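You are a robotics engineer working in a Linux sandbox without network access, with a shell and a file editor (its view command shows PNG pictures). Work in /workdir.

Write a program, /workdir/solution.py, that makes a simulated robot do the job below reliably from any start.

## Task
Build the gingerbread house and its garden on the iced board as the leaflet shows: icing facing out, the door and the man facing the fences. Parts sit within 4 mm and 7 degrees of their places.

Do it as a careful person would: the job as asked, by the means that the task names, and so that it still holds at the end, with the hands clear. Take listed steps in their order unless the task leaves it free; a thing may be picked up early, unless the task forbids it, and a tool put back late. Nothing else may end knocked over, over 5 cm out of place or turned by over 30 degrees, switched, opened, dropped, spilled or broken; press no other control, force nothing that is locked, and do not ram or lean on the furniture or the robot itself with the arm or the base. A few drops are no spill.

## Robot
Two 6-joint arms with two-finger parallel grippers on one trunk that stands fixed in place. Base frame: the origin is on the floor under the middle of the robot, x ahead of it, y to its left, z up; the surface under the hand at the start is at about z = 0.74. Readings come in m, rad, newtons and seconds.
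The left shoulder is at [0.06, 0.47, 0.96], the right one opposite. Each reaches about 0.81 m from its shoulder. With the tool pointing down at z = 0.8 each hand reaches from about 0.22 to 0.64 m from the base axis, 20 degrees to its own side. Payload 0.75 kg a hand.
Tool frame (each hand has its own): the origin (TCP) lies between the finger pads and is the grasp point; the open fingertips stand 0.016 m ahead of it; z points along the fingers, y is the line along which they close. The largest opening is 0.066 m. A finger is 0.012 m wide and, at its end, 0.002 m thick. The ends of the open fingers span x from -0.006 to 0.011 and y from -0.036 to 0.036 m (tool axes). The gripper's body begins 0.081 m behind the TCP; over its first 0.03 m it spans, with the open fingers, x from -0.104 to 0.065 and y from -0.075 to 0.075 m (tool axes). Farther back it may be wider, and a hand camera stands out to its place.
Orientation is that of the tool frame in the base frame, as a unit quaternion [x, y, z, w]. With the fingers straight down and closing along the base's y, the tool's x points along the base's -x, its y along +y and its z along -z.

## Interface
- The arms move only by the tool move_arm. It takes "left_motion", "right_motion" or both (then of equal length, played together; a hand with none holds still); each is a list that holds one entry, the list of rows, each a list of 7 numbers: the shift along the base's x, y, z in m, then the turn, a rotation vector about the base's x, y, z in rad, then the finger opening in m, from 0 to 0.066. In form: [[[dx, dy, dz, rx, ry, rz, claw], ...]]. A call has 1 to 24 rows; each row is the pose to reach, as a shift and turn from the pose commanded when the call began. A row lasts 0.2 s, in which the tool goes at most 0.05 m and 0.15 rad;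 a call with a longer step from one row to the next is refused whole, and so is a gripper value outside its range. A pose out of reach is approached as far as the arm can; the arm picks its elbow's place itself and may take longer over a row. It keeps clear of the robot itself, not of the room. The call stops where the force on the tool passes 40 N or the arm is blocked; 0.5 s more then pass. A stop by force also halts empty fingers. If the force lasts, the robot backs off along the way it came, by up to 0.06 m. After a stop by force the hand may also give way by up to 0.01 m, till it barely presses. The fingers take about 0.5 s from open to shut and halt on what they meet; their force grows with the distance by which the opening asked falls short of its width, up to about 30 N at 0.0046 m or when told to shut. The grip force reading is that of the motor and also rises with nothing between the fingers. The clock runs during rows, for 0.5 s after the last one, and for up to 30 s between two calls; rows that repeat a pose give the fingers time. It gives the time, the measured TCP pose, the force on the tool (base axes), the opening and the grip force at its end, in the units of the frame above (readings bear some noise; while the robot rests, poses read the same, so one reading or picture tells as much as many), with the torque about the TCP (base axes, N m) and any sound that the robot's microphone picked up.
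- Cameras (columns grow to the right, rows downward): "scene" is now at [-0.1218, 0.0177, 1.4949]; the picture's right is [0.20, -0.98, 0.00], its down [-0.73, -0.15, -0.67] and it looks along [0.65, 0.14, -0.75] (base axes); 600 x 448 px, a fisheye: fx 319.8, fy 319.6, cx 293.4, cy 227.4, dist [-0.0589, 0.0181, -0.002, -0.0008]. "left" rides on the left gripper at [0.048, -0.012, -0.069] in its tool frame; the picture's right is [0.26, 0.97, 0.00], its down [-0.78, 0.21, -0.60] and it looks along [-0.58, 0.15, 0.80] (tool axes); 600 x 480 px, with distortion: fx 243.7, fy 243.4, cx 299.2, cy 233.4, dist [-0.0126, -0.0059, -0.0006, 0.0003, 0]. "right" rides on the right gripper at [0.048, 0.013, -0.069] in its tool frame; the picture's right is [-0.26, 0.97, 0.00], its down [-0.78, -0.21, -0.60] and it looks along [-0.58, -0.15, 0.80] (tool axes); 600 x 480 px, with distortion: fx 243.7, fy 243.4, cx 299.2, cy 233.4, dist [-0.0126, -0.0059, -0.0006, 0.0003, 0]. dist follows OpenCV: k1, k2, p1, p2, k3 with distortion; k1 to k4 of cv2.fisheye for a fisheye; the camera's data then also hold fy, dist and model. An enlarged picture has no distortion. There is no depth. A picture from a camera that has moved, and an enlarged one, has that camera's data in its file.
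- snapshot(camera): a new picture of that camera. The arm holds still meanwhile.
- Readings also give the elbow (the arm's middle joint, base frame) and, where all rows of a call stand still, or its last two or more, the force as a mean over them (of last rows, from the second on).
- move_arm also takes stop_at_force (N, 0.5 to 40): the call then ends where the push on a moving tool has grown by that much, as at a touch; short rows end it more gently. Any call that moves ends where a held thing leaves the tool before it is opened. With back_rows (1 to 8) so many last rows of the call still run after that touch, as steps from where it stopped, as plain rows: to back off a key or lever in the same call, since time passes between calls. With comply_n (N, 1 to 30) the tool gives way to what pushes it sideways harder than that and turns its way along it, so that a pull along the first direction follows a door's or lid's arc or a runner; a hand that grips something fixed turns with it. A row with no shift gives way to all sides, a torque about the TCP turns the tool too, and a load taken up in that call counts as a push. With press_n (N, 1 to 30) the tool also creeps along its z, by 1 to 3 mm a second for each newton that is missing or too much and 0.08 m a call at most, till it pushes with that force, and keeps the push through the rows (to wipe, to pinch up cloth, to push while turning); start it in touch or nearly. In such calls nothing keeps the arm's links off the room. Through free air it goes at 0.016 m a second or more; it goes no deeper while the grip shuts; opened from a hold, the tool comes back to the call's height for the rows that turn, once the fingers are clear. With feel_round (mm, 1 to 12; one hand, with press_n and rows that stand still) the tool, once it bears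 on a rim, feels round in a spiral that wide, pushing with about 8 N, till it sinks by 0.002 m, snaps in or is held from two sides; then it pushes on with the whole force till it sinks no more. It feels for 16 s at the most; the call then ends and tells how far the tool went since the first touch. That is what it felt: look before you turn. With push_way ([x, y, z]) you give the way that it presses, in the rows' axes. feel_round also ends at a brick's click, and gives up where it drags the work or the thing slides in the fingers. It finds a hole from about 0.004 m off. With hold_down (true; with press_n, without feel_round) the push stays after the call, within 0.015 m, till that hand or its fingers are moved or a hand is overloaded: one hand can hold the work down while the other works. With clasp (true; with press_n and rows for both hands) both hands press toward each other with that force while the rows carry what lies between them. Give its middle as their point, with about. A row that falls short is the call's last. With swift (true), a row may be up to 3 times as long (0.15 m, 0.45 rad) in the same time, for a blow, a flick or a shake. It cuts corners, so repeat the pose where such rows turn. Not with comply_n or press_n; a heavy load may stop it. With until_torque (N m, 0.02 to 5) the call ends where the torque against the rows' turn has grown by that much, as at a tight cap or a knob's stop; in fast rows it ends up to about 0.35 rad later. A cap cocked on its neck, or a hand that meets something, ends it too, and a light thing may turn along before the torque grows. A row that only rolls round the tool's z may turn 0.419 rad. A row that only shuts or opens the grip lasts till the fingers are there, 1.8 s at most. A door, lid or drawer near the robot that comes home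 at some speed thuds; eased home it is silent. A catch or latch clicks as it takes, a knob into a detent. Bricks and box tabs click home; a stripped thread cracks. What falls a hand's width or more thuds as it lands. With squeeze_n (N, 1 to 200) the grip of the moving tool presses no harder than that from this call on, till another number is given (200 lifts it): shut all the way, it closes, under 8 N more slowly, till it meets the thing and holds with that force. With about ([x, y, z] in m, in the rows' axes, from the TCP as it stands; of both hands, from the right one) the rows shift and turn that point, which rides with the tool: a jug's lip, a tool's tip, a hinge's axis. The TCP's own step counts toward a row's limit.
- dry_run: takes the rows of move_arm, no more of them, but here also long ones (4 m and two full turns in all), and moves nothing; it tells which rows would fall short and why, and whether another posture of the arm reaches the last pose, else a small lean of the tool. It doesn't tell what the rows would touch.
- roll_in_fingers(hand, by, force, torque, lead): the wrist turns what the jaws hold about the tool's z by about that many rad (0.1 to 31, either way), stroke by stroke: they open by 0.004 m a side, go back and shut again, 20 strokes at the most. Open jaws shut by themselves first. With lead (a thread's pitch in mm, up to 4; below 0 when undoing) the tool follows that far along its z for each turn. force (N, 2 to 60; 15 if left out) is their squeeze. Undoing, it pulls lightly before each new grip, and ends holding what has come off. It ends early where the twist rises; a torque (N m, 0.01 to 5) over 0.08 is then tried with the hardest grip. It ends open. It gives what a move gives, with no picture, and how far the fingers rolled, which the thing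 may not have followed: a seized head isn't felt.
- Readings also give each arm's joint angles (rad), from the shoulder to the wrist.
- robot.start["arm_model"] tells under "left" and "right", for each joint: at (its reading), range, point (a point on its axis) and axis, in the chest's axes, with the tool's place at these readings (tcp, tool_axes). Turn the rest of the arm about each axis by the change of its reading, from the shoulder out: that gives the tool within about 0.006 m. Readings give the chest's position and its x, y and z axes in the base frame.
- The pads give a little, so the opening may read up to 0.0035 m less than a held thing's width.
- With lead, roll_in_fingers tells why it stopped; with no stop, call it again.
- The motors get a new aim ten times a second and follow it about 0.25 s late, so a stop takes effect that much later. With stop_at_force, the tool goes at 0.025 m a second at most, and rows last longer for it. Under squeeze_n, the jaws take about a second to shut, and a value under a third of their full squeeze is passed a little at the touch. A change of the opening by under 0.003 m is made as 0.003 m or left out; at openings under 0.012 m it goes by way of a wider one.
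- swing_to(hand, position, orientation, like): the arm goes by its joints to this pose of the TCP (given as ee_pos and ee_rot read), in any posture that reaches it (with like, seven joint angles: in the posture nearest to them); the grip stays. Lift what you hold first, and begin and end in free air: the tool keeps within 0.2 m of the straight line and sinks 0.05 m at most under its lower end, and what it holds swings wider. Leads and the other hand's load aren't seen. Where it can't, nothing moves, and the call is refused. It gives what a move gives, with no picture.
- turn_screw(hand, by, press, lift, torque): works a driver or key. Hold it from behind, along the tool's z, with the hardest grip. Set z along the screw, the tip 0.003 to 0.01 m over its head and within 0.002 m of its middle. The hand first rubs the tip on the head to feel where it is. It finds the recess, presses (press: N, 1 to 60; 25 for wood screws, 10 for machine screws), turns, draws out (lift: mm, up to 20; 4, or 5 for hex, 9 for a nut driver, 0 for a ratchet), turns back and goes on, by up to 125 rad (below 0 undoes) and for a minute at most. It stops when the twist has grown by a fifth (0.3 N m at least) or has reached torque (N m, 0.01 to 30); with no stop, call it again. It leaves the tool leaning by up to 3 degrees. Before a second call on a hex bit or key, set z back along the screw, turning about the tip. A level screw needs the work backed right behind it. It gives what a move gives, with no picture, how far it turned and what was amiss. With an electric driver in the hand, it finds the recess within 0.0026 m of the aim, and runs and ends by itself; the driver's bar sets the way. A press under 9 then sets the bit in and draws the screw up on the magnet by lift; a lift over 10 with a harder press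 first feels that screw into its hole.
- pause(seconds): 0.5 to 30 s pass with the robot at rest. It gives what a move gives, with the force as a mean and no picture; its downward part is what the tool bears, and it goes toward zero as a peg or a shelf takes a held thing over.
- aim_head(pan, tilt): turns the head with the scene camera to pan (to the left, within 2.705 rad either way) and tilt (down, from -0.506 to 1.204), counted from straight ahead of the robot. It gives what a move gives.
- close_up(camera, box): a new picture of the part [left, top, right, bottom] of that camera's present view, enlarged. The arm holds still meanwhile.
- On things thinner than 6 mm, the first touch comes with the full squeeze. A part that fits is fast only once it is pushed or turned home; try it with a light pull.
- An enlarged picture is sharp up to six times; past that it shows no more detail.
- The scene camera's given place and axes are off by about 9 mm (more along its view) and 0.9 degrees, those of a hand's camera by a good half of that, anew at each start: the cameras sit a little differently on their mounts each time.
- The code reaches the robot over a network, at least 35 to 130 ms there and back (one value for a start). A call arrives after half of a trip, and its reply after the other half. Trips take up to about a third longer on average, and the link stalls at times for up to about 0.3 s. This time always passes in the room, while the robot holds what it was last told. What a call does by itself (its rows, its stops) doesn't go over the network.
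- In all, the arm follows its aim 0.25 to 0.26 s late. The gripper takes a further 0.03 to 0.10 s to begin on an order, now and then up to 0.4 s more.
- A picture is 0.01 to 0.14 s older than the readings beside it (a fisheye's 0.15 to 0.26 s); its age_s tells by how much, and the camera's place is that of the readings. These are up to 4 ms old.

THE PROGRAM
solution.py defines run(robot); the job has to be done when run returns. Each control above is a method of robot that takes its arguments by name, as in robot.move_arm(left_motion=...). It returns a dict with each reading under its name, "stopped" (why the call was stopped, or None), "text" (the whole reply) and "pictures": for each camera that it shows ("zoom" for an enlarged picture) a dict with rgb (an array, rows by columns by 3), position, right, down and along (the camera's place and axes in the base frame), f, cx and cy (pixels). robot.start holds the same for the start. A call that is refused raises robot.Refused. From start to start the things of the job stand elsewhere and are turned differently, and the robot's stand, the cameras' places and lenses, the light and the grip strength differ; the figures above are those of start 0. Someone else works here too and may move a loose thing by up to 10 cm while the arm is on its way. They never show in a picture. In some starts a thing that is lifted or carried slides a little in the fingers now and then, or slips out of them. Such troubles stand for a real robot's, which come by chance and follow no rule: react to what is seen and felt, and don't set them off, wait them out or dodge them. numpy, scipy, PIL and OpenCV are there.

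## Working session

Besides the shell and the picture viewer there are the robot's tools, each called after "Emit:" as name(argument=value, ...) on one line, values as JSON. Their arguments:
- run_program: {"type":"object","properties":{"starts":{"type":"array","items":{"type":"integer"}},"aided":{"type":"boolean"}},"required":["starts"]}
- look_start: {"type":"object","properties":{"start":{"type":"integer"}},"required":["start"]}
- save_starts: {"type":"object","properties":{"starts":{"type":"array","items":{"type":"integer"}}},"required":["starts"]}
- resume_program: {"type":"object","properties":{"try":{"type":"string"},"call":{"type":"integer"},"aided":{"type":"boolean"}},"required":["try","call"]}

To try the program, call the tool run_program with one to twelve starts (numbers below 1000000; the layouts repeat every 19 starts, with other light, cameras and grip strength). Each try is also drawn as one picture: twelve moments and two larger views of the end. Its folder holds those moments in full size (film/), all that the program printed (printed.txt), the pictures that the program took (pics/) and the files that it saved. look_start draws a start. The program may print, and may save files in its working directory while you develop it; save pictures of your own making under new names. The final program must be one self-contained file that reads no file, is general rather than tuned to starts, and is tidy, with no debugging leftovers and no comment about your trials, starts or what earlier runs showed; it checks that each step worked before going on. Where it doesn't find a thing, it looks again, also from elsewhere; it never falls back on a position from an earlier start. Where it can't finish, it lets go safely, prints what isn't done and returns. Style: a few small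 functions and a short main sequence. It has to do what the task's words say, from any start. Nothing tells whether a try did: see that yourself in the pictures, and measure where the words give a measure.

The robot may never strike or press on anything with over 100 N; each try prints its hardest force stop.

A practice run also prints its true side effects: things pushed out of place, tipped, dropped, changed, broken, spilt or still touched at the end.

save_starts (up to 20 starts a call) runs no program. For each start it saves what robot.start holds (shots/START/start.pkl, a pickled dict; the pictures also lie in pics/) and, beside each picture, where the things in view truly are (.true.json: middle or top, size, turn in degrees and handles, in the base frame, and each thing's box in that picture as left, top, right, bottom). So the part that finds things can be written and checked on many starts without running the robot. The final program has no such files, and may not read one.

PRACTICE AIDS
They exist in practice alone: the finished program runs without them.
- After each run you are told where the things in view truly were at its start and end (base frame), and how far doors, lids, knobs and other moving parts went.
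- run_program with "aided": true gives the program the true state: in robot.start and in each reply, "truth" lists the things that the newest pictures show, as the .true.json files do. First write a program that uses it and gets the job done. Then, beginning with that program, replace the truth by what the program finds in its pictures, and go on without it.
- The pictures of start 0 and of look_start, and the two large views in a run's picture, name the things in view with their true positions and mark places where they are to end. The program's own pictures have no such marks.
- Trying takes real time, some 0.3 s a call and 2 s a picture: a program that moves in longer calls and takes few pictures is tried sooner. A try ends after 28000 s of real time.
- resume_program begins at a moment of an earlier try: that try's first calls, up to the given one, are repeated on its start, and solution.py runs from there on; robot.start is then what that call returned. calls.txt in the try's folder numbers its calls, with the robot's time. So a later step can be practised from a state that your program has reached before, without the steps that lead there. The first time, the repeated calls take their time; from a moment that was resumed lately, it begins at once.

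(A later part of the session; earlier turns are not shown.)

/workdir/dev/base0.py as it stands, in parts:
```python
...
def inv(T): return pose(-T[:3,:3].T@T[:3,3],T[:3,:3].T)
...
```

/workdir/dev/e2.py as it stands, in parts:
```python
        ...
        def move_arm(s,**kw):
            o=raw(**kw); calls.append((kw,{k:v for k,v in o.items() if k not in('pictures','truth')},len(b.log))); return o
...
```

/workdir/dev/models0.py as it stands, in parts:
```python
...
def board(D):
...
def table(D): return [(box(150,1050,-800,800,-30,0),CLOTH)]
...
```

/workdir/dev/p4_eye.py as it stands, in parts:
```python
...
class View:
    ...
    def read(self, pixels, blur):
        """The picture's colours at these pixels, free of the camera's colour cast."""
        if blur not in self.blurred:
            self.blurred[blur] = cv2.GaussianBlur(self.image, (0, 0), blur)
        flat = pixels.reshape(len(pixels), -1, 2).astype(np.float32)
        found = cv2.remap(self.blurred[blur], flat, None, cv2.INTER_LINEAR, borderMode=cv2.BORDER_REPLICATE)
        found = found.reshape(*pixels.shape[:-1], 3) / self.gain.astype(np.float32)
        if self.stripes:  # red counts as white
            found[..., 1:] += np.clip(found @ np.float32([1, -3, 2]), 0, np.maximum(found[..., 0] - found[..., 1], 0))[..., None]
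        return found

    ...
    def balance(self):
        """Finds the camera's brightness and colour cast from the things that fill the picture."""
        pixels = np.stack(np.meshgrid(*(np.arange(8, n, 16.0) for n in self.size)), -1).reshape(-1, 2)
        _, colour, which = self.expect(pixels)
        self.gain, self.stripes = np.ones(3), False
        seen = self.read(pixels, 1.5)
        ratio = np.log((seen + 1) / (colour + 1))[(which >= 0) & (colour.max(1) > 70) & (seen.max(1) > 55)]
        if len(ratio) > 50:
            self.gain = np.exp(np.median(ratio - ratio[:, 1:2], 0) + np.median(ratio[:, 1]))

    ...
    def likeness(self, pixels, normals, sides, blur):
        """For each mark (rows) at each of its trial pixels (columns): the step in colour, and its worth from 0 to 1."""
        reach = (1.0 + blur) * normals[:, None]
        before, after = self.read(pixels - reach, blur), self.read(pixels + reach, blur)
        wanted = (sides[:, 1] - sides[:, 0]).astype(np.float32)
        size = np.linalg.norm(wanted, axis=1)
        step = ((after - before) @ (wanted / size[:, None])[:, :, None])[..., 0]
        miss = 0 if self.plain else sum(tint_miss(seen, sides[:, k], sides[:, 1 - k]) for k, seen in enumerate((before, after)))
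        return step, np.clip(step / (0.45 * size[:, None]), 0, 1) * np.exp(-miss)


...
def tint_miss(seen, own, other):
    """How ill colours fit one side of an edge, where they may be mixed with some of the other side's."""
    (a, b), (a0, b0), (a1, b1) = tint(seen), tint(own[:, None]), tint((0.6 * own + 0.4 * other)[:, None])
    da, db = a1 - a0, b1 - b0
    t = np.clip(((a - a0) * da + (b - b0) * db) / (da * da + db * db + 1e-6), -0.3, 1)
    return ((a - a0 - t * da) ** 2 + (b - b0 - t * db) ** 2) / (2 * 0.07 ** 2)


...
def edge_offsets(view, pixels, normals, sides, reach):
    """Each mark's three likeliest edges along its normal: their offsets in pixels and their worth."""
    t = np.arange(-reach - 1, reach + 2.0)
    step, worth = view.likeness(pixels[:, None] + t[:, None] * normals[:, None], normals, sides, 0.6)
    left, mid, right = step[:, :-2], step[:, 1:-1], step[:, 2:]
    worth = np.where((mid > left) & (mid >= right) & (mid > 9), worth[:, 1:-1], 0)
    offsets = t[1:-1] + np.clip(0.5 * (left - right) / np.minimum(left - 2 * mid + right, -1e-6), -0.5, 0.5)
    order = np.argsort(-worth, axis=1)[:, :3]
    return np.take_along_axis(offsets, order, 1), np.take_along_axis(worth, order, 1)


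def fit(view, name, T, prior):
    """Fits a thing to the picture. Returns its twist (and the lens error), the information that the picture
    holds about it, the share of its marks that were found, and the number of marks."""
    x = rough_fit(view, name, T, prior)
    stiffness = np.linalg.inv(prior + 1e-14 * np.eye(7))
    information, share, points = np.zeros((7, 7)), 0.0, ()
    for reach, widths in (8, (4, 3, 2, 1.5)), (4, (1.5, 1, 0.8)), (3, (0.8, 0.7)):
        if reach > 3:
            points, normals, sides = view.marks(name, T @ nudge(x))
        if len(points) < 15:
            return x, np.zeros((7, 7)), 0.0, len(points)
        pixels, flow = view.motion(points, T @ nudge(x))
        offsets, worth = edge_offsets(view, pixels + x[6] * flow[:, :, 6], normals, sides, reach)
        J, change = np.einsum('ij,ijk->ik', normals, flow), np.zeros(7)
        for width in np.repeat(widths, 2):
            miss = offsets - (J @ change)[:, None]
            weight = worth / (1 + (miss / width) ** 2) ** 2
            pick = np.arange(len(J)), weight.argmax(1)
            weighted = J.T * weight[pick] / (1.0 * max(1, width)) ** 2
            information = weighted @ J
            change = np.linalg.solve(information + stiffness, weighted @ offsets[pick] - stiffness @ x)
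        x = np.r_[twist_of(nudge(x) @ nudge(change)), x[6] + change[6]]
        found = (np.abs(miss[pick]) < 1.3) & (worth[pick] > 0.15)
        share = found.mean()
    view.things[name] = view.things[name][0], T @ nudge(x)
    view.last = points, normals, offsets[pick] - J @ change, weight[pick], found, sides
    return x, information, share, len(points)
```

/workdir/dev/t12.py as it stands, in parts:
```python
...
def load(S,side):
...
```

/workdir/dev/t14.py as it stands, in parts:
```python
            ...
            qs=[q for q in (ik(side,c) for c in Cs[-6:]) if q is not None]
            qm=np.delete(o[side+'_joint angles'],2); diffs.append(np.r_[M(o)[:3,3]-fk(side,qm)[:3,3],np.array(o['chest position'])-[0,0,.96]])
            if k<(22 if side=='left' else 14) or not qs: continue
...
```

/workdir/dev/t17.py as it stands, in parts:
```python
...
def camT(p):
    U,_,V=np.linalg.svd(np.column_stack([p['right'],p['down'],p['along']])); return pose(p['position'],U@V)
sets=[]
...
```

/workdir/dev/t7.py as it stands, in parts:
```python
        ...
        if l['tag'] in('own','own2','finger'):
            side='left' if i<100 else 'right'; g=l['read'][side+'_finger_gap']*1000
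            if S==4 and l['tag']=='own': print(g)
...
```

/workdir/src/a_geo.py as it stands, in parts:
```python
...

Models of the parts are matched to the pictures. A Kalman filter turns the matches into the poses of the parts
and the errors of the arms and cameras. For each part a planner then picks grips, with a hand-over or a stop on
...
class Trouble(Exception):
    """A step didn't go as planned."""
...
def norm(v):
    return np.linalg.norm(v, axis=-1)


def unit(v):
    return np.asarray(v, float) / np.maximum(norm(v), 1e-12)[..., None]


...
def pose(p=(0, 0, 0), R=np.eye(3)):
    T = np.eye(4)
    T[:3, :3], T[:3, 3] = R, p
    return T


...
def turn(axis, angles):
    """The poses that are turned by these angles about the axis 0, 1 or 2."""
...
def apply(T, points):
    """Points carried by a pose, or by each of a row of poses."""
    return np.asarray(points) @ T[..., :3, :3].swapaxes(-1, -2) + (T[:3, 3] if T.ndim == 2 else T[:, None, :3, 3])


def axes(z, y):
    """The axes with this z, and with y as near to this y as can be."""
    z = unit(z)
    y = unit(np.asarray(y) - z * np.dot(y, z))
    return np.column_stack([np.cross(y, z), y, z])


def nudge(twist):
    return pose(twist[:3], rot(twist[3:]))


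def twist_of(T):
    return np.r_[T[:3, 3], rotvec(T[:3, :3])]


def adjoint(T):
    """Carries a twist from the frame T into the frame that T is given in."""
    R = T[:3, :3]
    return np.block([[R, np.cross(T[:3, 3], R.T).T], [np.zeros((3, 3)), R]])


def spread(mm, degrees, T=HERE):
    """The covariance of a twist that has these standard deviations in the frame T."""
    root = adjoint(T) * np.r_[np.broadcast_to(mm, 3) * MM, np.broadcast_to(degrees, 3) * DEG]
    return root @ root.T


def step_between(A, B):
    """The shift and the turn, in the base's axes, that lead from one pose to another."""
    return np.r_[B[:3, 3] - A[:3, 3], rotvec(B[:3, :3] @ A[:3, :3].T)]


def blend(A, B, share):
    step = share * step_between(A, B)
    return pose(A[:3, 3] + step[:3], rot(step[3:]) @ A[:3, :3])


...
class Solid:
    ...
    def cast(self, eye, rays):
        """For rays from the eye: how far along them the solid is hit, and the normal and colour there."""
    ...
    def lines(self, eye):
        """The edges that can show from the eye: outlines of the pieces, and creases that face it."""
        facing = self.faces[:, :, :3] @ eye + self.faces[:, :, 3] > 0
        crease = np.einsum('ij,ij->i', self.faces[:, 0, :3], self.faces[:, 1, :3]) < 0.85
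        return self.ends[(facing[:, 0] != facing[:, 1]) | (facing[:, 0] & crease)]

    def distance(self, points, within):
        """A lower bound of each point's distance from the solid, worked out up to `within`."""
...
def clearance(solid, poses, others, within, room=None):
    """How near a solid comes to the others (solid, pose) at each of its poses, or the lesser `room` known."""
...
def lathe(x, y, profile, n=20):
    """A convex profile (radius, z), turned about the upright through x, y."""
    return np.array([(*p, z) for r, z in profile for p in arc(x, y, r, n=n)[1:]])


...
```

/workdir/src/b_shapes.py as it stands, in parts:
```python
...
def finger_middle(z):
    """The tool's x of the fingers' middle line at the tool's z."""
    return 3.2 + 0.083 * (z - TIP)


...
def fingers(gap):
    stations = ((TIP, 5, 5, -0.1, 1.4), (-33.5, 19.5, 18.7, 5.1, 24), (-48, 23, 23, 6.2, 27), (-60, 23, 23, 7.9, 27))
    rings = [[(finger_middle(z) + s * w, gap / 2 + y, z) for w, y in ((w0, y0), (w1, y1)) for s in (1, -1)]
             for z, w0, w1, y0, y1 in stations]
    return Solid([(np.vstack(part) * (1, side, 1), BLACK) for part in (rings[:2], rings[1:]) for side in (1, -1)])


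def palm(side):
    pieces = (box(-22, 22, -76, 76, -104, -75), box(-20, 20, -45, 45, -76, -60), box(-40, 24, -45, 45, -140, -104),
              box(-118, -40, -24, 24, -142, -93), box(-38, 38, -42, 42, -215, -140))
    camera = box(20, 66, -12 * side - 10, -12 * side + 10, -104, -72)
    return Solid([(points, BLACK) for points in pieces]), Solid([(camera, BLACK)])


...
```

View /workdir/pics/m.png

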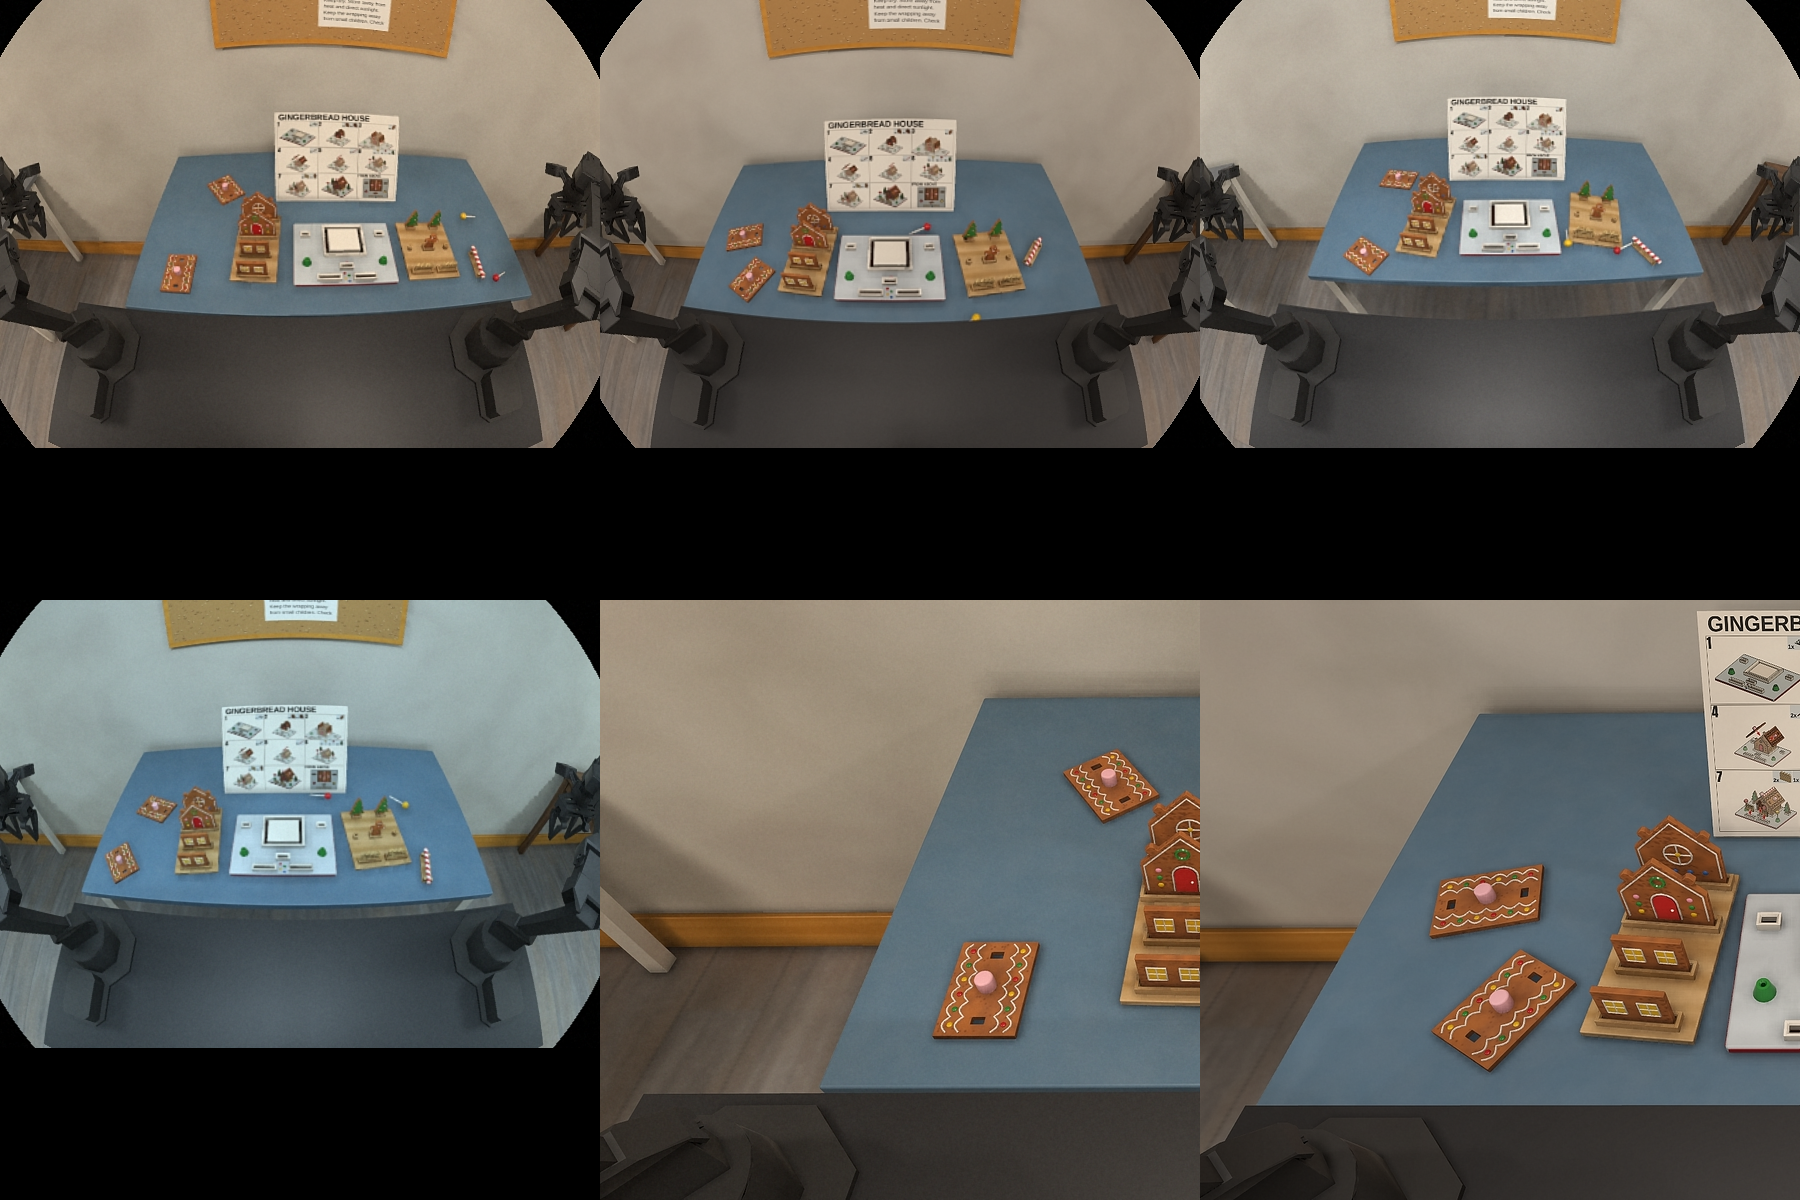

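```bash
cd /workdir/src && cat > c_eye.py <<'EOF'


# ---------------------------------------------------------------- matching solids to a picture

Match = namedtuple('Match', 'twist information share count size')


def tint(colours):
    """Hue and saturation in two numbers that hardly change with shade, and the brightness."""
    c = np.asarray(colours, np.float32) + np.float32(12)
    total = c[..., 0] + c[..., 1] + c[..., 2]
    return (c[..., 0] - c[..., 1]) / total, (c[..., 1] - c[..., 2]) / total, total


def alike(seen, colours):
    """How well colours match, from 0 to 1."""
    (a, b, light), (a0, b0, light0) = tint(seen), tint(colours)
    return np.exp(-((a - a0) ** 2 + (b - b0) ** 2) / (2 * 0.06 ** 2) - np.log(light / light0) ** 2 / (2 * 0.4 ** 2))


def tint_miss(seen, own, other):
    """How ill colours fit one side of an edge, where they may be mixed with some of the other side's."""
    (a, b, _), (a0, b0, _), (a1, b1, _) = tint(seen), tint(own[:, None]), tint((0.6 * own + 0.4 * other)[:, None])
    da, db = a1 - a0, b1 - b0
    t = np.clip(((a - a0) * da + (b - b0) * db) / (da * da + db * db + 1e-6), -0.3, 1)
    return ((a - a0 - t * da) ** 2 + (b - b0 - t * db) ** 2) / (2 * 0.07 ** 2)


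def without_stripes(colours):
    """Makes red count as white."""
    red = np.clip(colours @ np.float32([1, -3, 2]), 0, np.maximum(colours[..., 0] - colours[..., 1], 0))
    return colours + red[..., None] * np.float32([0, 1, 1])


def render(solids, eye, rays):
    """The depth and the shaded colour that solids (solid, pose) give along rays from the eye."""
    depth, colour = np.full(len(rays), 9.0), np.tile(np.array(WALL, float), (len(rays), 1))
    for solid, T in solids:
        d, normal, c = solid.cast(apply(inv(T), eye), rays @ T[:3, :3])
        hit = d < depth
        depth[hit], colour[hit] = d[hit], c[hit] * (0.65 + 0.7 * (normal[hit] @ T[2, :3]).clip(-0.2, 0.5))[:, None]
    return depth, colour


class View:
    """An undistorted picture. T is the camera's pose; solids (owner: solid, pose) is what is expected in it."""

    def __init__(self, picture, camera):
        self.camera, self.T, self.solids = camera, camera.T, {}
        self.f, self.c = picture['f'], np.array([picture['cx'], picture['cy']])
        self.image = picture['rgb'].astype(np.float32)
        self.size = np.array(self.image.shape[1::-1])
        self.blurred, self.gain = {}, np.ones(3)

    def grid(self, step):
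        return np.stack(np.meshgrid(*(np.arange(0.0, n, step) for n in self.size)), -1)

    def project(self, points):
        return points[..., :2] / np.maximum(points[..., 2:], 1e-3) * self.f + self.c

    def rays(self, pixels):
        return np.concatenate([(pixels - self.c) / self.f, np.ones((*pixels.shape[:-1], 1))], -1) @ self.T[:3, :3].T

    def ground(self, pixels, height=0.0):
        """The points at this height over the table that show at these pixels."""
        rays = self.rays(pixels)
        return self.T[:3, 3] + rays * (TABLE + height - self.T[2, 3]) / np.minimum(rays[..., 2:], -0.05)

    def read(self, pixels, blur):
        """The picture's colours at these pixels, free of the camera's colour cast."""
        if blur not in self.blurred:
            self.blurred[blur] = cv2.GaussianBlur(self.image, (0, 0), blur)
        found = cv2.remap(self.blurred[blur], pixels.astype(np.float32), None, cv2.INTER_LINEAR,
                          borderMode=cv2.BORDER_REPLICATE)
        return found / self.gain.astype(np.float32)

    def expect(self, pixels):
        depth, colour = render(self.solids.values(), self.T[:3, 3], self.rays(pixels.reshape(-1, 2)))
        return depth.reshape(pixels.shape[:-1]), colour.reshape(*pixels.shape[:-1], 3)

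    def balance(self):
        """Finds the camera's brightness and colour cast from the things that fill the picture."""
        pixels = self.grid(16)
        (depth, colour), seen = self.expect(pixels), self.read(pixels, 1.5) * self.gain
        ratio = np.log((seen + 1) / (colour + 1))[(depth < 9) & (colour.max(-1) > 70) & (seen.max(-1) > 55)]
        if len(ratio) > 50:
            self.gain = np.exp(np.median(ratio - ratio[:, 1:2], 0) + np.median(ratio[:, 1]))


class Outline:
    """Marks on the edges that a thing shows at the pose T: their pixels and normals, the colours on both sides,
    and how they move with a twist of the thing."""

    def __init__(self, view, thing, T, most):
        self.view, self.kind = view, thing.kind
        solid = view.solids[thing][0]
        view.solids[thing] = solid, T
        local = inv(view.T) @ T
        ends = solid.lines(inv(local)[:3, 3])
        a, b = (apply(local, solid.corners[ends[:, k]]) for k in (0, 1))
        length = norm(b - a) * view.f / np.maximum(np.minimum(a[:, 2], b[:, 2]), 0.05)
        total = np.cumsum(length)
        run = np.arange(1, total[-1], max(3.0, total[-1] / 6000))
        edge = np.searchsorted(total, run)
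        points = b[edge] + ((total[edge] - run) / length[edge])[:, None] * (a - b)[edge]
        pixels = view.project(points)
        normals = unit(view.project(points + 1e-3 * (b - a)[edge]) - pixels)[:, ::-1] * (1, -1)
        keep = np.flatnonzero((points[:, 2] > 0.02) & np.all((pixels > 4) & (pixels < view.size - 5), 1))
        keep = keep[::len(keep) // (4 * most) + 1]
        keep = keep[view.expect(pixels[keep])[0] > points[keep, 2] - 0.4 * MM]
        sides = view.expect(pixels[keep, None] + np.array([[-1.2], [1.2]]) * normals[keep, None])[1]
        strong = np.flatnonzero(norm(sides[:, 1] - sides[:, 0]) > 35)
        strong = strong[np.linspace(0, len(strong) - 1, min(most, len(strong))).astype(int)]
        self.pixels, self.normals, self.sides = pixels[keep[strong]], normals[keep[strong]], sides[strong]
        self.points = apply(inv(local), points[keep[strong]])
        self.move(T)

    def move(self, T):
        local = inv(self.view.T) @ T
        p = apply(local, self.points)
        self.pixels = self.view.project(p)
        flow = (local[:2, :3] - (p[:, :2] / p[:, 2:])[:, :, None] * local[2, :3]) * (self.view.f / p[:, 2])[:, None, None]
        self.flow = np.concatenate([flow, np.cross(self.points[:, None], flow)], 2)

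    def likeness(self, pixels, blur):
        """For each mark (rows) at each of its trial pixels (columns): the step in colour, and its worth from 0 to 1."""
        seen = [self.view.read(pixels + s * (1.0 + blur) * self.normals[:, None], blur) for s in (-1, 1)]
        if self.kind is CANDY:
            seen = [without_stripes(colours) for colours in seen]
        wanted = (self.sides[:, 1] - self.sides[:, 0]).astype(np.float32)
        step = ((seen[1] - seen[0]) @ (wanted / norm(wanted)[:, None])[:, :, None])[..., 0]
        miss = sum(tint_miss(seen[k], self.sides[:, k], self.sides[:, 1 - k]) for k in (0, 1)) if self.kind else 0
        return step, np.clip(step / (0.45 * norm(wanted)[:, None]), 0, 1) * np.exp(-miss)

    def edges(self, reach):
        """Each mark's three likeliest edges along its normal: their offsets in pixels and their worth."""
        t = np.arange(-reach - 1, reach + 2.0)
        step, worth = self.likeness(self.pixels[:, None] + t[:, None] * self.normals[:, None], 0.6)
        left, mid, right = step[:, :-2], step[:, 1:-1], step[:, 2:]
        worth = np.where((mid > left) & (mid >= right) & (mid > 9), worth[:, 1:-1], 0)
        offsets = t[1:-1] + np.clip(0.5 * (left - right) / np.minimum(left - 2 * mid + right, -1e-6), -0.5, 0.5)
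        order = np.argsort(-worth, axis=1)[:, :3]
        return np.take_along_axis(offsets, order, 1), np.take_along_axis(worth, order, 1)


def rough_fit(outline, prior):
    """Slides an outline over the picture as far as the prior allows, coarse to fine; returns the best twist."""
    root = np.linalg.cholesky(prior)
    _, sizes, modes = np.linalg.svd((outline.flow @ root).reshape(-1, 6) / np.sqrt(len(outline.flow)), full_matrices=False)
    moves = (outline.flow @ root @ modes.T).astype(np.float32)

    def search(start, pair, reach, blur):
        steps = [np.arange(-(n := int(min(reach, 3.3 * s) / (1.3 * blur))), n + 1) * 1.3 * blur / s if k in pair else [0]
                 for k, s in enumerate(sizes + 1e-9)]
        trials = start + np.array(list(itertools.product(*steps)))
        worth = outline.likeness(outline.pixels[:, None] + (moves @ trials.T).transpose(0, 2, 1), blur)[1].mean(0)
        return trials, worth * (1 - 0.012 * (trials ** 2).sum(1))

    coarse = int(np.clip(sizes[0] / 5, 1, 8))
    trials, worth = search(np.zeros(6), (0, 1), 30 * coarse, coarse)
    rivals = []
    while len(rivals) < 4 and (worth.max() > 0 or not rivals):
        best = trials[worth.argmax()] if rivals else np.zeros(6)
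        worth[norm((trials - best) * sizes) < 3 * coarse] = 0
        for blur in sorted({coarse, (coarse + 1) // 2, (coarse + 3) // 4, 1}, reverse=True):
            for pair in (0, 1), (2, 3), (4, 5), (0, 1):
                near, value = search(best, pair, (6 if blur == coarse else 4) * blur, blur)
                best = near[value.argmax()]
        rivals.append((value.max(), tuple(best)))
    return root @ modes.T @ max(rivals)[1]


def fit(view, thing, T, prior):
    """Fits a thing to the picture, from the pose T on. The match holds the twist from there, the information
    about it, the share of the marks that were found, their number, and the outline's size in pixels."""
    outline, stiffness = Outline(view, thing, T, 160), inv(prior)
    x = rough_fit(outline, prior) if len(outline.points) >= 15 else np.zeros(6)
    for reach, widths in (8, (4, 3, 2, 1.5)), (4, (1.5, 1, 0.8)), (3, (0.8, 0.7)):
        if reach > 3:
            outline = Outline(view, thing, T @ nudge(x), 450)
        if len(outline.points) < 15:
            return Match(x, np.zeros((6, 6)), 0.0, len(outline.points), 0.0)
        outline.move(T @ nudge(x))
        offsets, worth = outline.edges(reach)
        J, change = np.einsum('ij,ijk->ik', outline.normals, outline.flow), np.zeros(6)
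        for width in np.repeat(widths, 2):
            miss = offsets - (J @ change)[:, None]
            weight = worth / (1 + (miss / width) ** 2) ** 2
            pick = np.arange(len(J)), weight.argmax(1)
            weighted = J.T * weight[pick] / max(1, width) ** 2
            information = weighted @ J
            change = np.linalg.solve(information + stiffness, weighted @ offsets[pick] - stiffness @ x)
        x = twist_of(nudge(x) @ nudge(change))
    found = (np.abs(miss[pick]) < 1.3) & (worth[pick] > 0.15)
    return Match(x, information, found.mean(), len(found), norm(outline.pixels.std(0)))


class Search:
    """Seeks a group of solids (solid, pose within the group) among the colours that nothing known explains."""

    def __init__(self, view, group, striped, step):
        self.view, self.group, self.step, self.pixels = view, group, step, view.grid(step)
        self.radius = max(solid.radius for solid, _ in group)
        self.depth, expected = view.expect(self.pixels)
        self.seen = view.read(self.pixels, 0.4 * step)
        self.usual = alike(self.seen, expected)
        if striped:
            self.seen = without_stripes(self.seen)

    def sample(self, T):
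        """Points strewn evenly over what shows of the group at the pose T, and their colours."""
        eye, middle = self.view.T[:3, 3], apply(T @ self.group[0][1], self.group[0][0].centre)
        across = np.linspace(-1.2, 1.2, 40) * self.radius
        offsets = np.stack(np.meshgrid(across, across), -1).reshape(-1, 2) @ axes(middle - eye, self.view.T[:3, 1])[:, :2].T
        rays = middle - eye + offsets
        depth, colour = render([(solid, T @ local) for solid, local in self.group], eye, rays)
        return (eye + rays * depth[:, None])[depth < 9], colour[depth < 9]

    def spots(self, rests, allowed):
        """The places, likeliest first, around which the mix of colours is that of the group."""
        middle = self.view.ground(self.view.size / 2)
        colours = np.vstack([self.sample(pose(middle) @ S @ rest)[1] for S in SPINS[::6] for rest in rests])
        palette = np.unique(np.vstack([solid.colours for solid, _ in self.group]), axis=0)
        shares = np.bincount(alike(colours[:, None], palette).argmax(1), minlength=len(palette)) / (4 * len(rests) * 900)
        blur = 0.5 * self.radius * self.view.f / norm(middle - self.view.T[:3, 3]) / self.step
        likes = alike(self.seen[..., None, :], palette)
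        gains = np.clip(likes - self.usual[..., None], 0, 1) * (likes == likes.max(-1, keepdims=True)) * allowed[..., None]
        found = np.stack([cv2.GaussianBlur(gains[..., k], (0, 0), blur) for k in range(len(palette))], -1)
        score = np.sqrt(found * shares).sum(-1) + np.sqrt(1 - shares.sum()) * (np.sqrt(1 - found.sum(-1).clip(max=1)) - 1)
        peaks = (score == cv2.dilate(score, np.ones((2 * int(blur) + 3,) * 2))) & (score > 0.15 * shares.sum())
        return self.view.ground(self.pixels[peaks][np.argsort(-score[peaks])], np.mean(self.sample(pose(middle) @ rests[0])[0][:, 2]) - TABLE)

    def best_shift(self, T, reach, n):
        """The pose near T, shifted over the table, at which the group explains most, and how much that is."""
        points, colours = self.sample(T)
        shifts = np.stack(np.meshgrid(*[np.linspace(-reach, reach, n)] * 2, [0]), -1).reshape(-1, 3)
        local = apply(inv(self.view.T), points + shifts[:, None])
        index = (self.view.project(local) / self.step).round().astype(int)
        inside = index.clip(0, np.array(self.depth.shape[::-1]) - 1)
        u, v = inside.transpose(2, 0, 1)
        shown = (inside == index).all(-1) & (self.depth[v, u] > local[..., 2] - 25 * MM)
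        gain = ((alike(self.seen[v, u], colours) - self.usual[v, u]) * shown).sum(1)
        return gain.max(), pose(shifts[gain.argmax()]) @ T

    def poses(self, spot, rests):
        """The likeliest poses of the group near a spot on the table."""
        start = pose([*spot[:2], TABLE])
        coarse = [self.best_shift(start @ S @ rest, 0.7 * self.radius, 15) for S in SPINS for rest in rests]
        fine = []
        for _, T in sorted(coarse, key=lambda found: -found[0])[:5]:
            pivot = pose(apply(T, self.group[0][0].centre))
            turned = pivot @ turn(2, np.arange(-9, 10, 3) * DEG) @ inv(pivot) @ T
            fine.append(max((self.best_shift(T, 0.12 * self.radius, 9) for T in turned), key=lambda found: found[0]))
        fine.sort(key=lambda found: -found[0])
        return [T for gain, T in fine[:3] if gain > max(5, 0.8 * fine[0][0])]
EOF
cat > d_arm.py <<'EOF'


# ---------------------------------------------------------------- what the robot believes

class Belief:
    """A Kalman filter over the errors of all frames."""

    def __init__(self):
        self.frames, self.P = [], np.zeros((0, 0))

    def between(self, camera, thing):
        """How the errors twist a thing as the camera sees it, and that twist's covariance."""
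        H = adjoint(inv(thing.T)) @ (thing.jacobian() - camera.jacobian())
        return H, H @ self.P @ H.T

    def update(self, H, information, pull, final):
        gain = self.P @ H.T @ inv(np.eye(6) + information @ H @ self.P @ H.T)
        for frame in self.frames:
            frame.correct(gain[frame.index] @ pull)
        if final:
            self.P = self.P - gain @ information @ H @ self.P
            self.P = (self.P + self.P.T) / 2


class Frame:
    """A pose that is estimated in its parent's frame. doubt is the covariance of its error, a twist in its own
    axes; slack is that of what may happen to it unseen."""

    def __init__(self, belief, parent=None, local=HERE, doubt=0, kind=None):
        self.belief, self.kind, self.index = belief, kind, slice(len(belief.P), len(belief.P) + 6)
        belief.frames.append(self)
        belief.P = np.pad(belief.P, (0, 6))
        self.put(parent, local, doubt)
        self.known = kind is None

    def put(self, parent, local, doubt, slack=0):
        self.parent, self.local, self.slack, self.known = parent, local, slack, True
        self.belief.P[self.index] = self.belief.P[:, self.index] = 0
        self.belief.P[self.index, self.index] = doubt

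    @property
    def T(self):
        return self.parent.T @ self.local if self.parent else self.local

    def twists(self):
        return adjoint(self.T)

    def jacobian(self):
        J = self.parent.jacobian() if self.parent else np.zeros((6, len(self.belief.P)))
        J[:, self.index] = self.twists()
        return J

    def correct(self, change):
        self.local = self.local @ nudge(change)

    def fade(self, keep, doubt):
        """Forgets a part of the error that was found, which is new each time."""
        P = self.belief.P
        P[self.index] *= keep
        P[:, self.index] *= keep
        P[self.index, self.index] += (1 - keep ** 2) * doubt
        self.local = nudge(keep * twist_of(self.local))


# ---------------------------------------------------------------- the arms

AXES = 2, 1, 1, 2, 1, 2
LINKS = at(), at(), at(60, 0, 300), at(z=300), at(), at()
WRIST = at(z=199.7)
MASSES = ((0.79, 1, at(20, 0, 200)), (0.32, 2, at(z=105)), (0.41, 2, at(z=250)), (0.115, 4, at(z=47)), (0.75, 5, at(-12, 0, 100)))
LOWER, UPPER = np.array([-3, -1.7, 0.5, -2.6, 0.25, -2.95]), np.array([3, 1.15, 2.8, 2.6, 2.1, 2.95])
LEVERS = np.array([0.7, 0.7, 0.5, 0.25, 0.25, 0.15])  # about how far each joint moves the hand, a radian
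PLAY = np.array([0.13, 0.9, 0.5, 0.2, 0.26, 0.22]) * DEG  # how far friction lets each joint trail its aim
DROOP = np.array([0, 0.16, 0.09, 0.68, 0.31, 0.66]) * DEG  # how far each joint yields, a newton metre
WOBBLE = spread(0.4, 0.1)
WIDE, SQUEEZE = 66, 20


def camera_pose(picture):
    return pose(picture['position'], axes(picture['along'], picture['down']))


def strain(q):
    """How near joint angles are to their limits; infinite beyond them."""
    room = np.minimum(q - LOWER, UPPER - q)
    return np.where((room > 0).all(-1), 2 * (np.clip(1 - room / 0.5, 0, 1) ** 2).sum(-1), np.inf)


class Arm(Frame):
    """The tool's frame as the joint angles q give it; its errors are those of the joints' readings."""

    def __init__(self, robot, belief, name, side):
        base = Frame(belief, None, HERE, spread(3, (0.3, 0.3, 0.4), at(450, 0, 800)))
        super().__init__(belief, base, HERE, np.diag(np.array([1.5, 0.7, 0.7, 3, 2, 4]) * DEG) ** 2)
        self.robot, self.name, self.side, self.offsets = robot, name, side, np.zeros(6)
        self.shoulder, self.signs = at(60, 470 * side, 960), np.array([-side, 1, 1, -side, 1, -side])
        self.note(robot.start)
        self.hand = Frame(belief, self, HERE, WOBBLE)
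        self.camera = Frame(belief, self.hand, inv(self.local) @ camera_pose(robot.start['pictures'][name]), spread(4, 0.5))
        self.camera.name = name
        self.palm, self.lens = palm(side)
        self.aim, self.claw, self.load = self.q - self.droop(self.q), self.gap, None
        self.home = self.angles(pose((0.22, 0.62 * side, 1.08), axes(-Z, Y)))

    def chain(self, q):
        """The frames of the six joints and of the tool."""
        frames = [self.shoulder]
        for k in range(6):
            frames.append(frames[-1] @ LINKS[k] @ turn(AXES[k], self.signs[k] * q[..., k]))
        return frames[1:] + [frames[-1] @ WRIST]

    def angles(self, T):
        """The joint angles that put the tool at T; not numbers where it is out of reach."""
        x, y, z = np.moveaxis((inv(self.shoulder) @ T @ inv(WRIST))[..., :3, 3], -1, 0)
        upper, fore, kink = np.hypot(0.06, 0.3), 0.3, np.arctan2(0.06, 0.3)
        cosine = (x * x + y * y + z * z - upper ** 2 - fore ** 2) / (2 * upper * fore)
        bend, heading = np.arccos(np.where(np.abs(cosine) <= 1, cosine, np.nan)), np.arctan2(y, x)
        lean = np.arctan2(np.hypot(x, y), z) - np.arctan2(fore * np.sin(bend), upper + fore * np.cos(bend))
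        M = turn(1, -lean - bend) @ turn(2, -heading) @ T
        return self.signs * np.stack([heading, lean - kink, bend + kink, np.arctan2(M[..., 1, 2], M[..., 0, 2]),
                                      np.arccos(M[..., 2, 2].clip(-1, 1)), np.arctan2(M[..., 2, 1], -M[..., 2, 0])], -1)

    def solve(self, T):
        """The readings of the joints with which the hand is truly at T."""
        return self.angles(inv(self.parent.T) @ T @ inv(self.hand.local)) - self.offsets

    def true_chain(self, q):
        return [self.parent.T @ T for T in self.chain(q + self.offsets)]

    def pivots(self, frames):
        """A point on each joint's axis, and that axis."""
        return np.array([T[:3, 3] for T in frames[:6]]), np.array([s * T[:3, k] for T, k, s in zip(frames, AXES, self.signs)])

    def twists(self):
        points, ways = self.pivots(self.true_chain(self.q))
        return np.vstack([np.cross(points, ways).T, ways.T])

    def correct(self, change):
        self.offsets = self.offsets + change
        self.local = self.chain(self.q + self.offsets)[-1]

    def droop(self, q):
        """How far the arm's weight turns each joint."""
        frames = self.chain(q)
        points, ways = self.pivots(frames)
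        return DROOP * sum((np.cross((frames[k] @ centre)[:3, 3] - points, -9.81 * mass * Z) * ways).sum(1) * (np.arange(6) <= k)
                           for mass, k, centre in MASSES)

    def bodies(self, q, gap):
        """The arm's solids with their poses at these joint angles; the fingers come first."""
        frames = self.true_chain(q)
        hand = frames[6] @ self.hand.local
        return [(fingers(round(gap)), hand), (self.lens, hand), (self.palm, hand), (FOREARM, frames[2]), (UPPER_ARM, frames[1])]

    def note(self, reply):
        read = pose(reply[self.name + '_ee_pos'], Rotation.from_quat(reply[self.name + '_ee_rot']).as_matrix())
        joints = np.delete(reply[self.name + '_joint angles'], 2)
        q = self.angles(read)
        self.q, self.gap = q if np.abs(q - joints).max() < 0.05 else joints, reply[self.name + '_finger_gap'] / MM
        self.correct(0)

    def play(self, aims, **options):
        """Sends rows that aim at these joint angles, and works out from where the joints stop what they aim at."""
        before, start, tool = self.q, self.chain(self.aim)[-1], self.chain(np.array(aims))[-1]
        rows = [[*map(float, step_between(start, T)), float(self.claw * MM)] for T in tool]
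        reply = self.robot.move_arm(**{self.name + '_motion': [rows]}, **options)
        self.note(reply)
        free, moved = self.q - self.droop(self.q), self.q - before
        trailing = (np.abs(moved) > 0.06 * DEG) & (moved * (aims[-1] - free) > 0)
        self.aim = np.where(trailing, free + PLAY * np.sign(moved), np.clip(aims[-1], free - PLAY, free + PLAY))
        self.hand.fade(np.exp(-np.abs(moved) @ LEVERS / 0.15), WOBBLE)
        if reply['stopped']:
            raise Trouble(f'the {self.name} arm stopped: {reply["stopped"]}')

    def drive(self, path, wait):
        """Goes through these joint angles, one a row, aiming past them by what friction and weight take away.
        The first `wait` rows only take up the joints' play."""
        def past(q, step, aim):
            return np.where(np.abs(step) > 0.01 * DEG, q - self.droop(q) + PLAY * np.sign(step), aim)

        aims = [past(self.q, path[0] - self.q, self.aim)] * wait
        for last, q in itertools.pairwise([self.q, *path]):
            aims.append(past(q, q - last, aims[-1]))
        for k in range(0, len(aims), 24):
            self.play(aims[k:k + 24])

    def sweep(self, goal):
        """Moves by the joints, slowing down toward the end."""
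        path = np.linspace(self.q, goal, 200)
        tool = self.chain(path)[-1]
        rows = np.cumsum([max(norm(s[:3]) / 0.036, norm(s[3:]) / 0.12) for s in map(step_between, tool, tool[1:])])
        n = int(rows[-1] + 0.8) + 1
        shares = np.cumsum([*[1] * (n - 1), 0.3])
        self.drive(path[1:][np.searchsorted(rows, shares / shares[-1] * rows[-1]).clip(max=198)], 1)

    def glide(self, T, pace):
        """Moves the hand in a straight line, by `pace` mm a row."""
        start = self.hand.T
        step = step_between(start, T)
        n = int(max(norm(step[:3]), 0.2 * norm(step[3:])) / (pace * MM)) + 1
        path = self.solve(np.array([blend(start, T, k / n) for k in range(1, n + 1)]))
        if not np.abs(np.diff([self.q, *path], axis=0)).max() < 0.5 or path[:, 2].min() < 0.4:
            raise Trouble(f'the {self.name} arm can\'t reach')
        self.drive(path, 2)

    def miss(self, T):
        """How far the hand is from the pose T, in mm at 8 cm from the grasp point."""
        step = step_between(self.hand.T, T)
        return np.hypot(norm(step[:3]), 0.08 * norm(step[3:])) / MM

    def settle(self, T, within, pace=5):
        """Glides to T and corrects till it is there; tells whether nothing held it back."""
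        before = np.inf
        for _ in range(4):
            if self.miss(T) > within:
                self.glide(T, pace)
            if self.miss(T) > max(1.8, within, 0.7 * before):
                return False
            before = self.miss(T)
        return True

    def grip(self, gap):
        self.claw = gap
        self.play([self.aim], squeeze_n=SQUEEZE)
EOF
cat > e_world.py <<'EOF'


# ---------------------------------------------------------------- looking and finding

GROUND = Solid([(box(100, 1300, -1100, 1100, 700, TABLE / MM), CLOTH)])
WINDOW_SIZE = spread(4, 4)  # how far off a pose may be that was found by its colours


class World:
    def __init__(self, robot):
        self.robot, self.belief, self.table = robot, Belief(), GROUND
        self.arms = Arm(robot, self.belief, 'left', 1), Arm(robot, self.belief, 'right', -1)
        self.scene = Frame(self.belief)
        self.scene.name, self.lenses = 'scene', robot.start['pictures']
        self.things = []
        self.board, self.leaflet = self.add(BOARD), self.add(LEAFLET)
        self.stands = [self.add(kind) for kind in STANDS]
        for stand in self.stands:
            for kind, local in STANDS[stand.kind]:
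                lay(self.add(kind), stand, local, 0.7)
        self.loose = [self.add(kind) for kind in LOOSE]

    def add(self, kind):
        self.things.append(Frame(self.belief, kind=kind))
        return self.things[-1]

    def present(self):
        """The things whose places are known."""
        return [thing for thing in self.things if thing.known and (thing.parent is None or thing.parent.known)]

    def carried_by(self, thing):
        return [other for other in self.things if other.parent is thing and other.known]

    def holder(self, part):
        return next((arm for arm in self.arms if arm.load is part), None)

    def other(self, arm):
        return self.arms[arm is self.arms[0]]

    def obstacles(self, *but, arms=()):
        things = [(thing.kind.core, thing.T) for thing in self.present() if thing not in but]
        return [(GROUND, HERE), (TRUNK, HERE), *things, *(body for arm in arms for body in arm.bodies(arm.q, arm.gap))]

    def stage(self, view):
        """Tells a view where its camera and all things are believed to be."""
        view.T, view.solids = view.camera.T, {thing: (thing.kind.look, thing.T) for thing in self.present()}
        view.solids.update(table=(self.table, HERE), trunk=(TRUNK, HERE))
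        for arm in self.arms:
            bodies = arm.bodies(arm.q, arm.gap)
            view.solids[arm.hand] = bodies[0]
            if view.camera is not arm.camera:
                view.solids.update({(arm, k): body for k, body in enumerate(bodies[1:])})

    def picture(self, camera, points, margin=0.0):
        """A view that is enlarged on these points and `margin` metres around them."""
        lens = self.lenses[camera.name]
        size, p = np.array(lens['rgb'].shape[1::-1]), apply(inv(camera.T), points)
        angle = np.arctan2(norm(p[:, :2]), p[:, 2]).clip(max=1.25)
        radius = angle * (1 + lens['dist'][0] * angle ** 2) if lens.get('model') == 'fisheye' else np.tan(angle)
        pixels = unit(p[:, :2]) * radius[:, None] * lens['f'] + (lens['cx'], lens['cy'])
        rim = 6 + margin * lens['f'] / norm(p).mean()
        low, high = (pixels.min(0) - rim).clip(0, size), (pixels.max(0) + rim).clip(0, size)
        half = np.maximum((high - low) / 2, max(45, (high - low).max() / 4))
        middle = ((low + high) / 2).clip(half, size - half)
        reply = self.robot.close_up(camera=camera.name, box=[int(v) for v in (*(middle - half), *(middle + half))])
        view = View(reply['pictures']['zoom'], camera)
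        self.stage(view)
        view.balance()
        return view


def corners(*things):
    return np.vstack([apply(thing.T, thing.kind.core.corners) for thing in things])


def upright(thing, T):
    """The frame at the middle of a thing at T that has the base's axes, as seen from the thing."""
    return pose(thing.kind.core.centre, T[:3, :3].T)


def lay(part, support, local, doubt):
    """Notes that a part now rests on a support, or on the table."""
    middle = upright(part, support.T @ local if support else local)
    part.put(support, local, spread(doubt, 1.5 * doubt, middle), spread((2.5, 2.5, 2), 3, middle))


def evidence(doubt, information, pull):
    """How well a prior of this covariance explains a measurement, as a logarithm."""
    mix = np.eye(6) + information @ doubt
    return (pull @ doubt @ np.linalg.solve(mix, pull) - np.linalg.slogdet(mix)[1]) / 2


def search_room(world, view, thing, window):
    """The covariance of the twist over which a thing is sought in a view."""
    prior = world.belief.between(view.camera, thing)[1] + thing.slack + spread(0.3, 0.2)
    return prior if window is None else inv(inv(prior) + inv(window))


def measure(world, view, thing, window=None):
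    """Matches a thing to a view and learns from it. Tells whether it is there, or None if it can't show."""
    for last in False, True:
        world.stage(view)
        prior = search_room(world, view, thing, window)
        match = fit(view, thing, thing.T, prior)
        if match.count < 30 or match.share < 0.5:
            return None if match.count < 30 else False
        centre = view.solids[thing][0].centre
        sight = apply(inv(thing.T), view.T[:3, 3]) - centre
        bias = spread((0.12, 0.12, 0.12 + 0.25 * norm(sight) / match.size / MM), 0.12, pose(centre, axes(sight, (0.3, 0.9, 0.1))))
        if thing.kind and thing.kind.round:
            bias += spread(0, (0, 0, 1000))
        trust = min(1, 70 / match.count)
        soften = trust * inv(np.eye(6) + trust * match.information @ bias)
        information, pull = soften @ match.information, soften @ (match.information + inv(prior)) @ match.twist
        H, doubt = world.belief.between(view.camera, thing)
        if evidence(doubt + thing.slack, information, pull) > evidence(doubt, information, pull) + 2:
            world.belief.P[thing.index, thing.index] += thing.slack
        last = last or (norm(apply(nudge(match.twist), centre) - centre) < 3 * MM and norm(match.twist[3:]) < 2 * DEG)
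        world.belief.update(H, information, pull, last)
        if last:
            return True


def look(world, camera, thing, *more, around=()):
    """Takes a picture of a thing, measures the other things and then it, and tells whether it is there."""
    doubt = world.belief.between(camera, thing)[1]
    margin = 12 * MM + 2 * np.sqrt(np.trace(doubt[:3, :3]))
    view = world.picture(camera, np.vstack([corners(thing), *around]), margin)
    for other in more:
        measure(world, view, other)
    return measure(world, view, thing)


def try_poses(world, view, thing, poses):
    """Puts a thing at the one of these poses that matches the view best; tells whether it is there."""
    def put(T):
        doubt = ((80, 80, 0.3), (0.1, 0.1, 20)) if thing.kind.steady else ((80, 80, 4), (5, 5, 20))
        thing.put(None, T, spread(*doubt, upright(thing, T)), spread((3, 3, 0), (0, 0, 3), upright(thing, T)))
        world.stage(view)

    def share(T):
        put(T)
        return fit(view, thing, T, search_room(world, view, thing, WINDOW_SIZE)).share

    if poses:
        put(max(poses, key=share) if len(poses) > 1 else poses[0])
        thing.known = bool(measure(world, view, thing, WINDOW_SIZE))
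    return thing.known


def seek(world, wide, thing, tries=3):
    """Seeks a lost thing, with what it carries, in a wide view and in close-ups of the likeliest spots."""
    members = [thing, *world.carried_by(thing)]
    group = [(member.kind.look, HERE if member is thing else member.local) for member in members]
    striped, rests = any(member.kind is CANDY for member in members), thing.kind.rests
    thing.known = False
    world.stage(wide)
    search = Search(wide, group, striped, 2)
    ground = wide.ground(search.pixels)
    on_table = world.table.distance(ground.reshape(-1, 3), 0.3).reshape(ground.shape[:2]) < 0.02 + 2 * thing.kind.core.centre[2]
    for spot in search.spots(rests, on_table)[:tries]:
        view = world.picture(wide.camera, spot[None], 1.5 * search.radius)
        if try_poses(world, view, thing, Search(view, group, striped, 3).poses(spot, rests)):
            return True
    return False


def overview(world):
    """A view of the whole table from the head; the table's outline is taken from it."""
    view = world.picture(world.scene, np.array([(0.22, y, TABLE) for y in (-0.72, 0, 0.72)] + [(0.85, 0, 1.1)]))
    pixels = view.grid(2)
    ground, seen = view.ground(pixels), view.read(pixels, 1.5) * view.gain
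    middle = seen[(np.abs(ground[..., :2] - (0.55, 0)) < (0.25, 0.55)).all(-1)]
    blueness = np.log((middle[:, 2] + 20) / (middle[:, 0] + 20))
    view.gain = np.median(middle[blueness > np.quantile(blueness, 0.6)], 0) / CLOTH
    cloth = (alike(seen / view.gain, CLOTH) > 0.6) & (tint(seen / view.gain)[2] > 250)
    _, labels, sizes, _ = cv2.connectedComponentsWithStats(cv2.erode(cloth.astype(np.uint8), np.ones((3, 3))))
    top = ground[np.isin(labels, np.flatnonzero(sizes[:, 4] > 0.1 * sizes[1:, 4].max())[1:]), :2] / MM
    outline = cv2.approxPolyDP(cv2.convexHull(top.astype(np.float32)), 8, True)[:, 0]
    world.table = Solid([([(x, y, TABLE / MM - z) for x, y in outline for z in (0, 25)], CLOTH)])
    return view
EOF
cat > f_plan.py <<'EOF'


# ---------------------------------------------------------------- planning

BACK = at(z=-60)  # from a grip to where the open hand hovers before it
LIFT = [(0, 0, 17), (0, 0, 42)]
HAND_OVER, STOP_OVER = 5, 4  # what these cost, in the measure of strain
Grips = namedtuple('Grips', 'poses pinches gaps costs swaps')


@functools.cache
def grips_of(kind):
    """The hand's poses on a part, with their pinches, openings and costs, and the cost of a hand-over between any two."""
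    poses, pinches, gaps = [], [], []
    for pinch in kind.pinches:
        gap = min(WIDE, round(pinch.width) + 12)
        frames = [pose(np.array(pinch.point) * MM, axes(np.cross(pinch.axis, Y if pinch.axis[1] ** 2 < 0.4 else X), s * pinch.axis))
                  for s in (1, -1)]
        pads = at(finger_middle(TIP - pinch.depth), 0, TIP - pinch.depth)
        hands = np.vstack([T @ turn(1, np.arange(0, 360, 15) * DEG) @ inv(pads) for T in frames])
        free = np.ones(len(hands), bool)
        for back, need in (0, 1), (15, 1), (35, 1), (60, 10):
            free &= clearance(fingers(gap), hands @ at(z=-back), [(kind.core, HERE)], 11 * MM) > need * MM
        free &= clearance(palm(1)[0], hands, [(kind.core, HERE)], 9 * MM) > 8 * MM
        poses.append(hands[free])
        pinches += [pinch] * free.sum()
        gaps += [gap] * free.sum()
    poses = np.vstack(poses)
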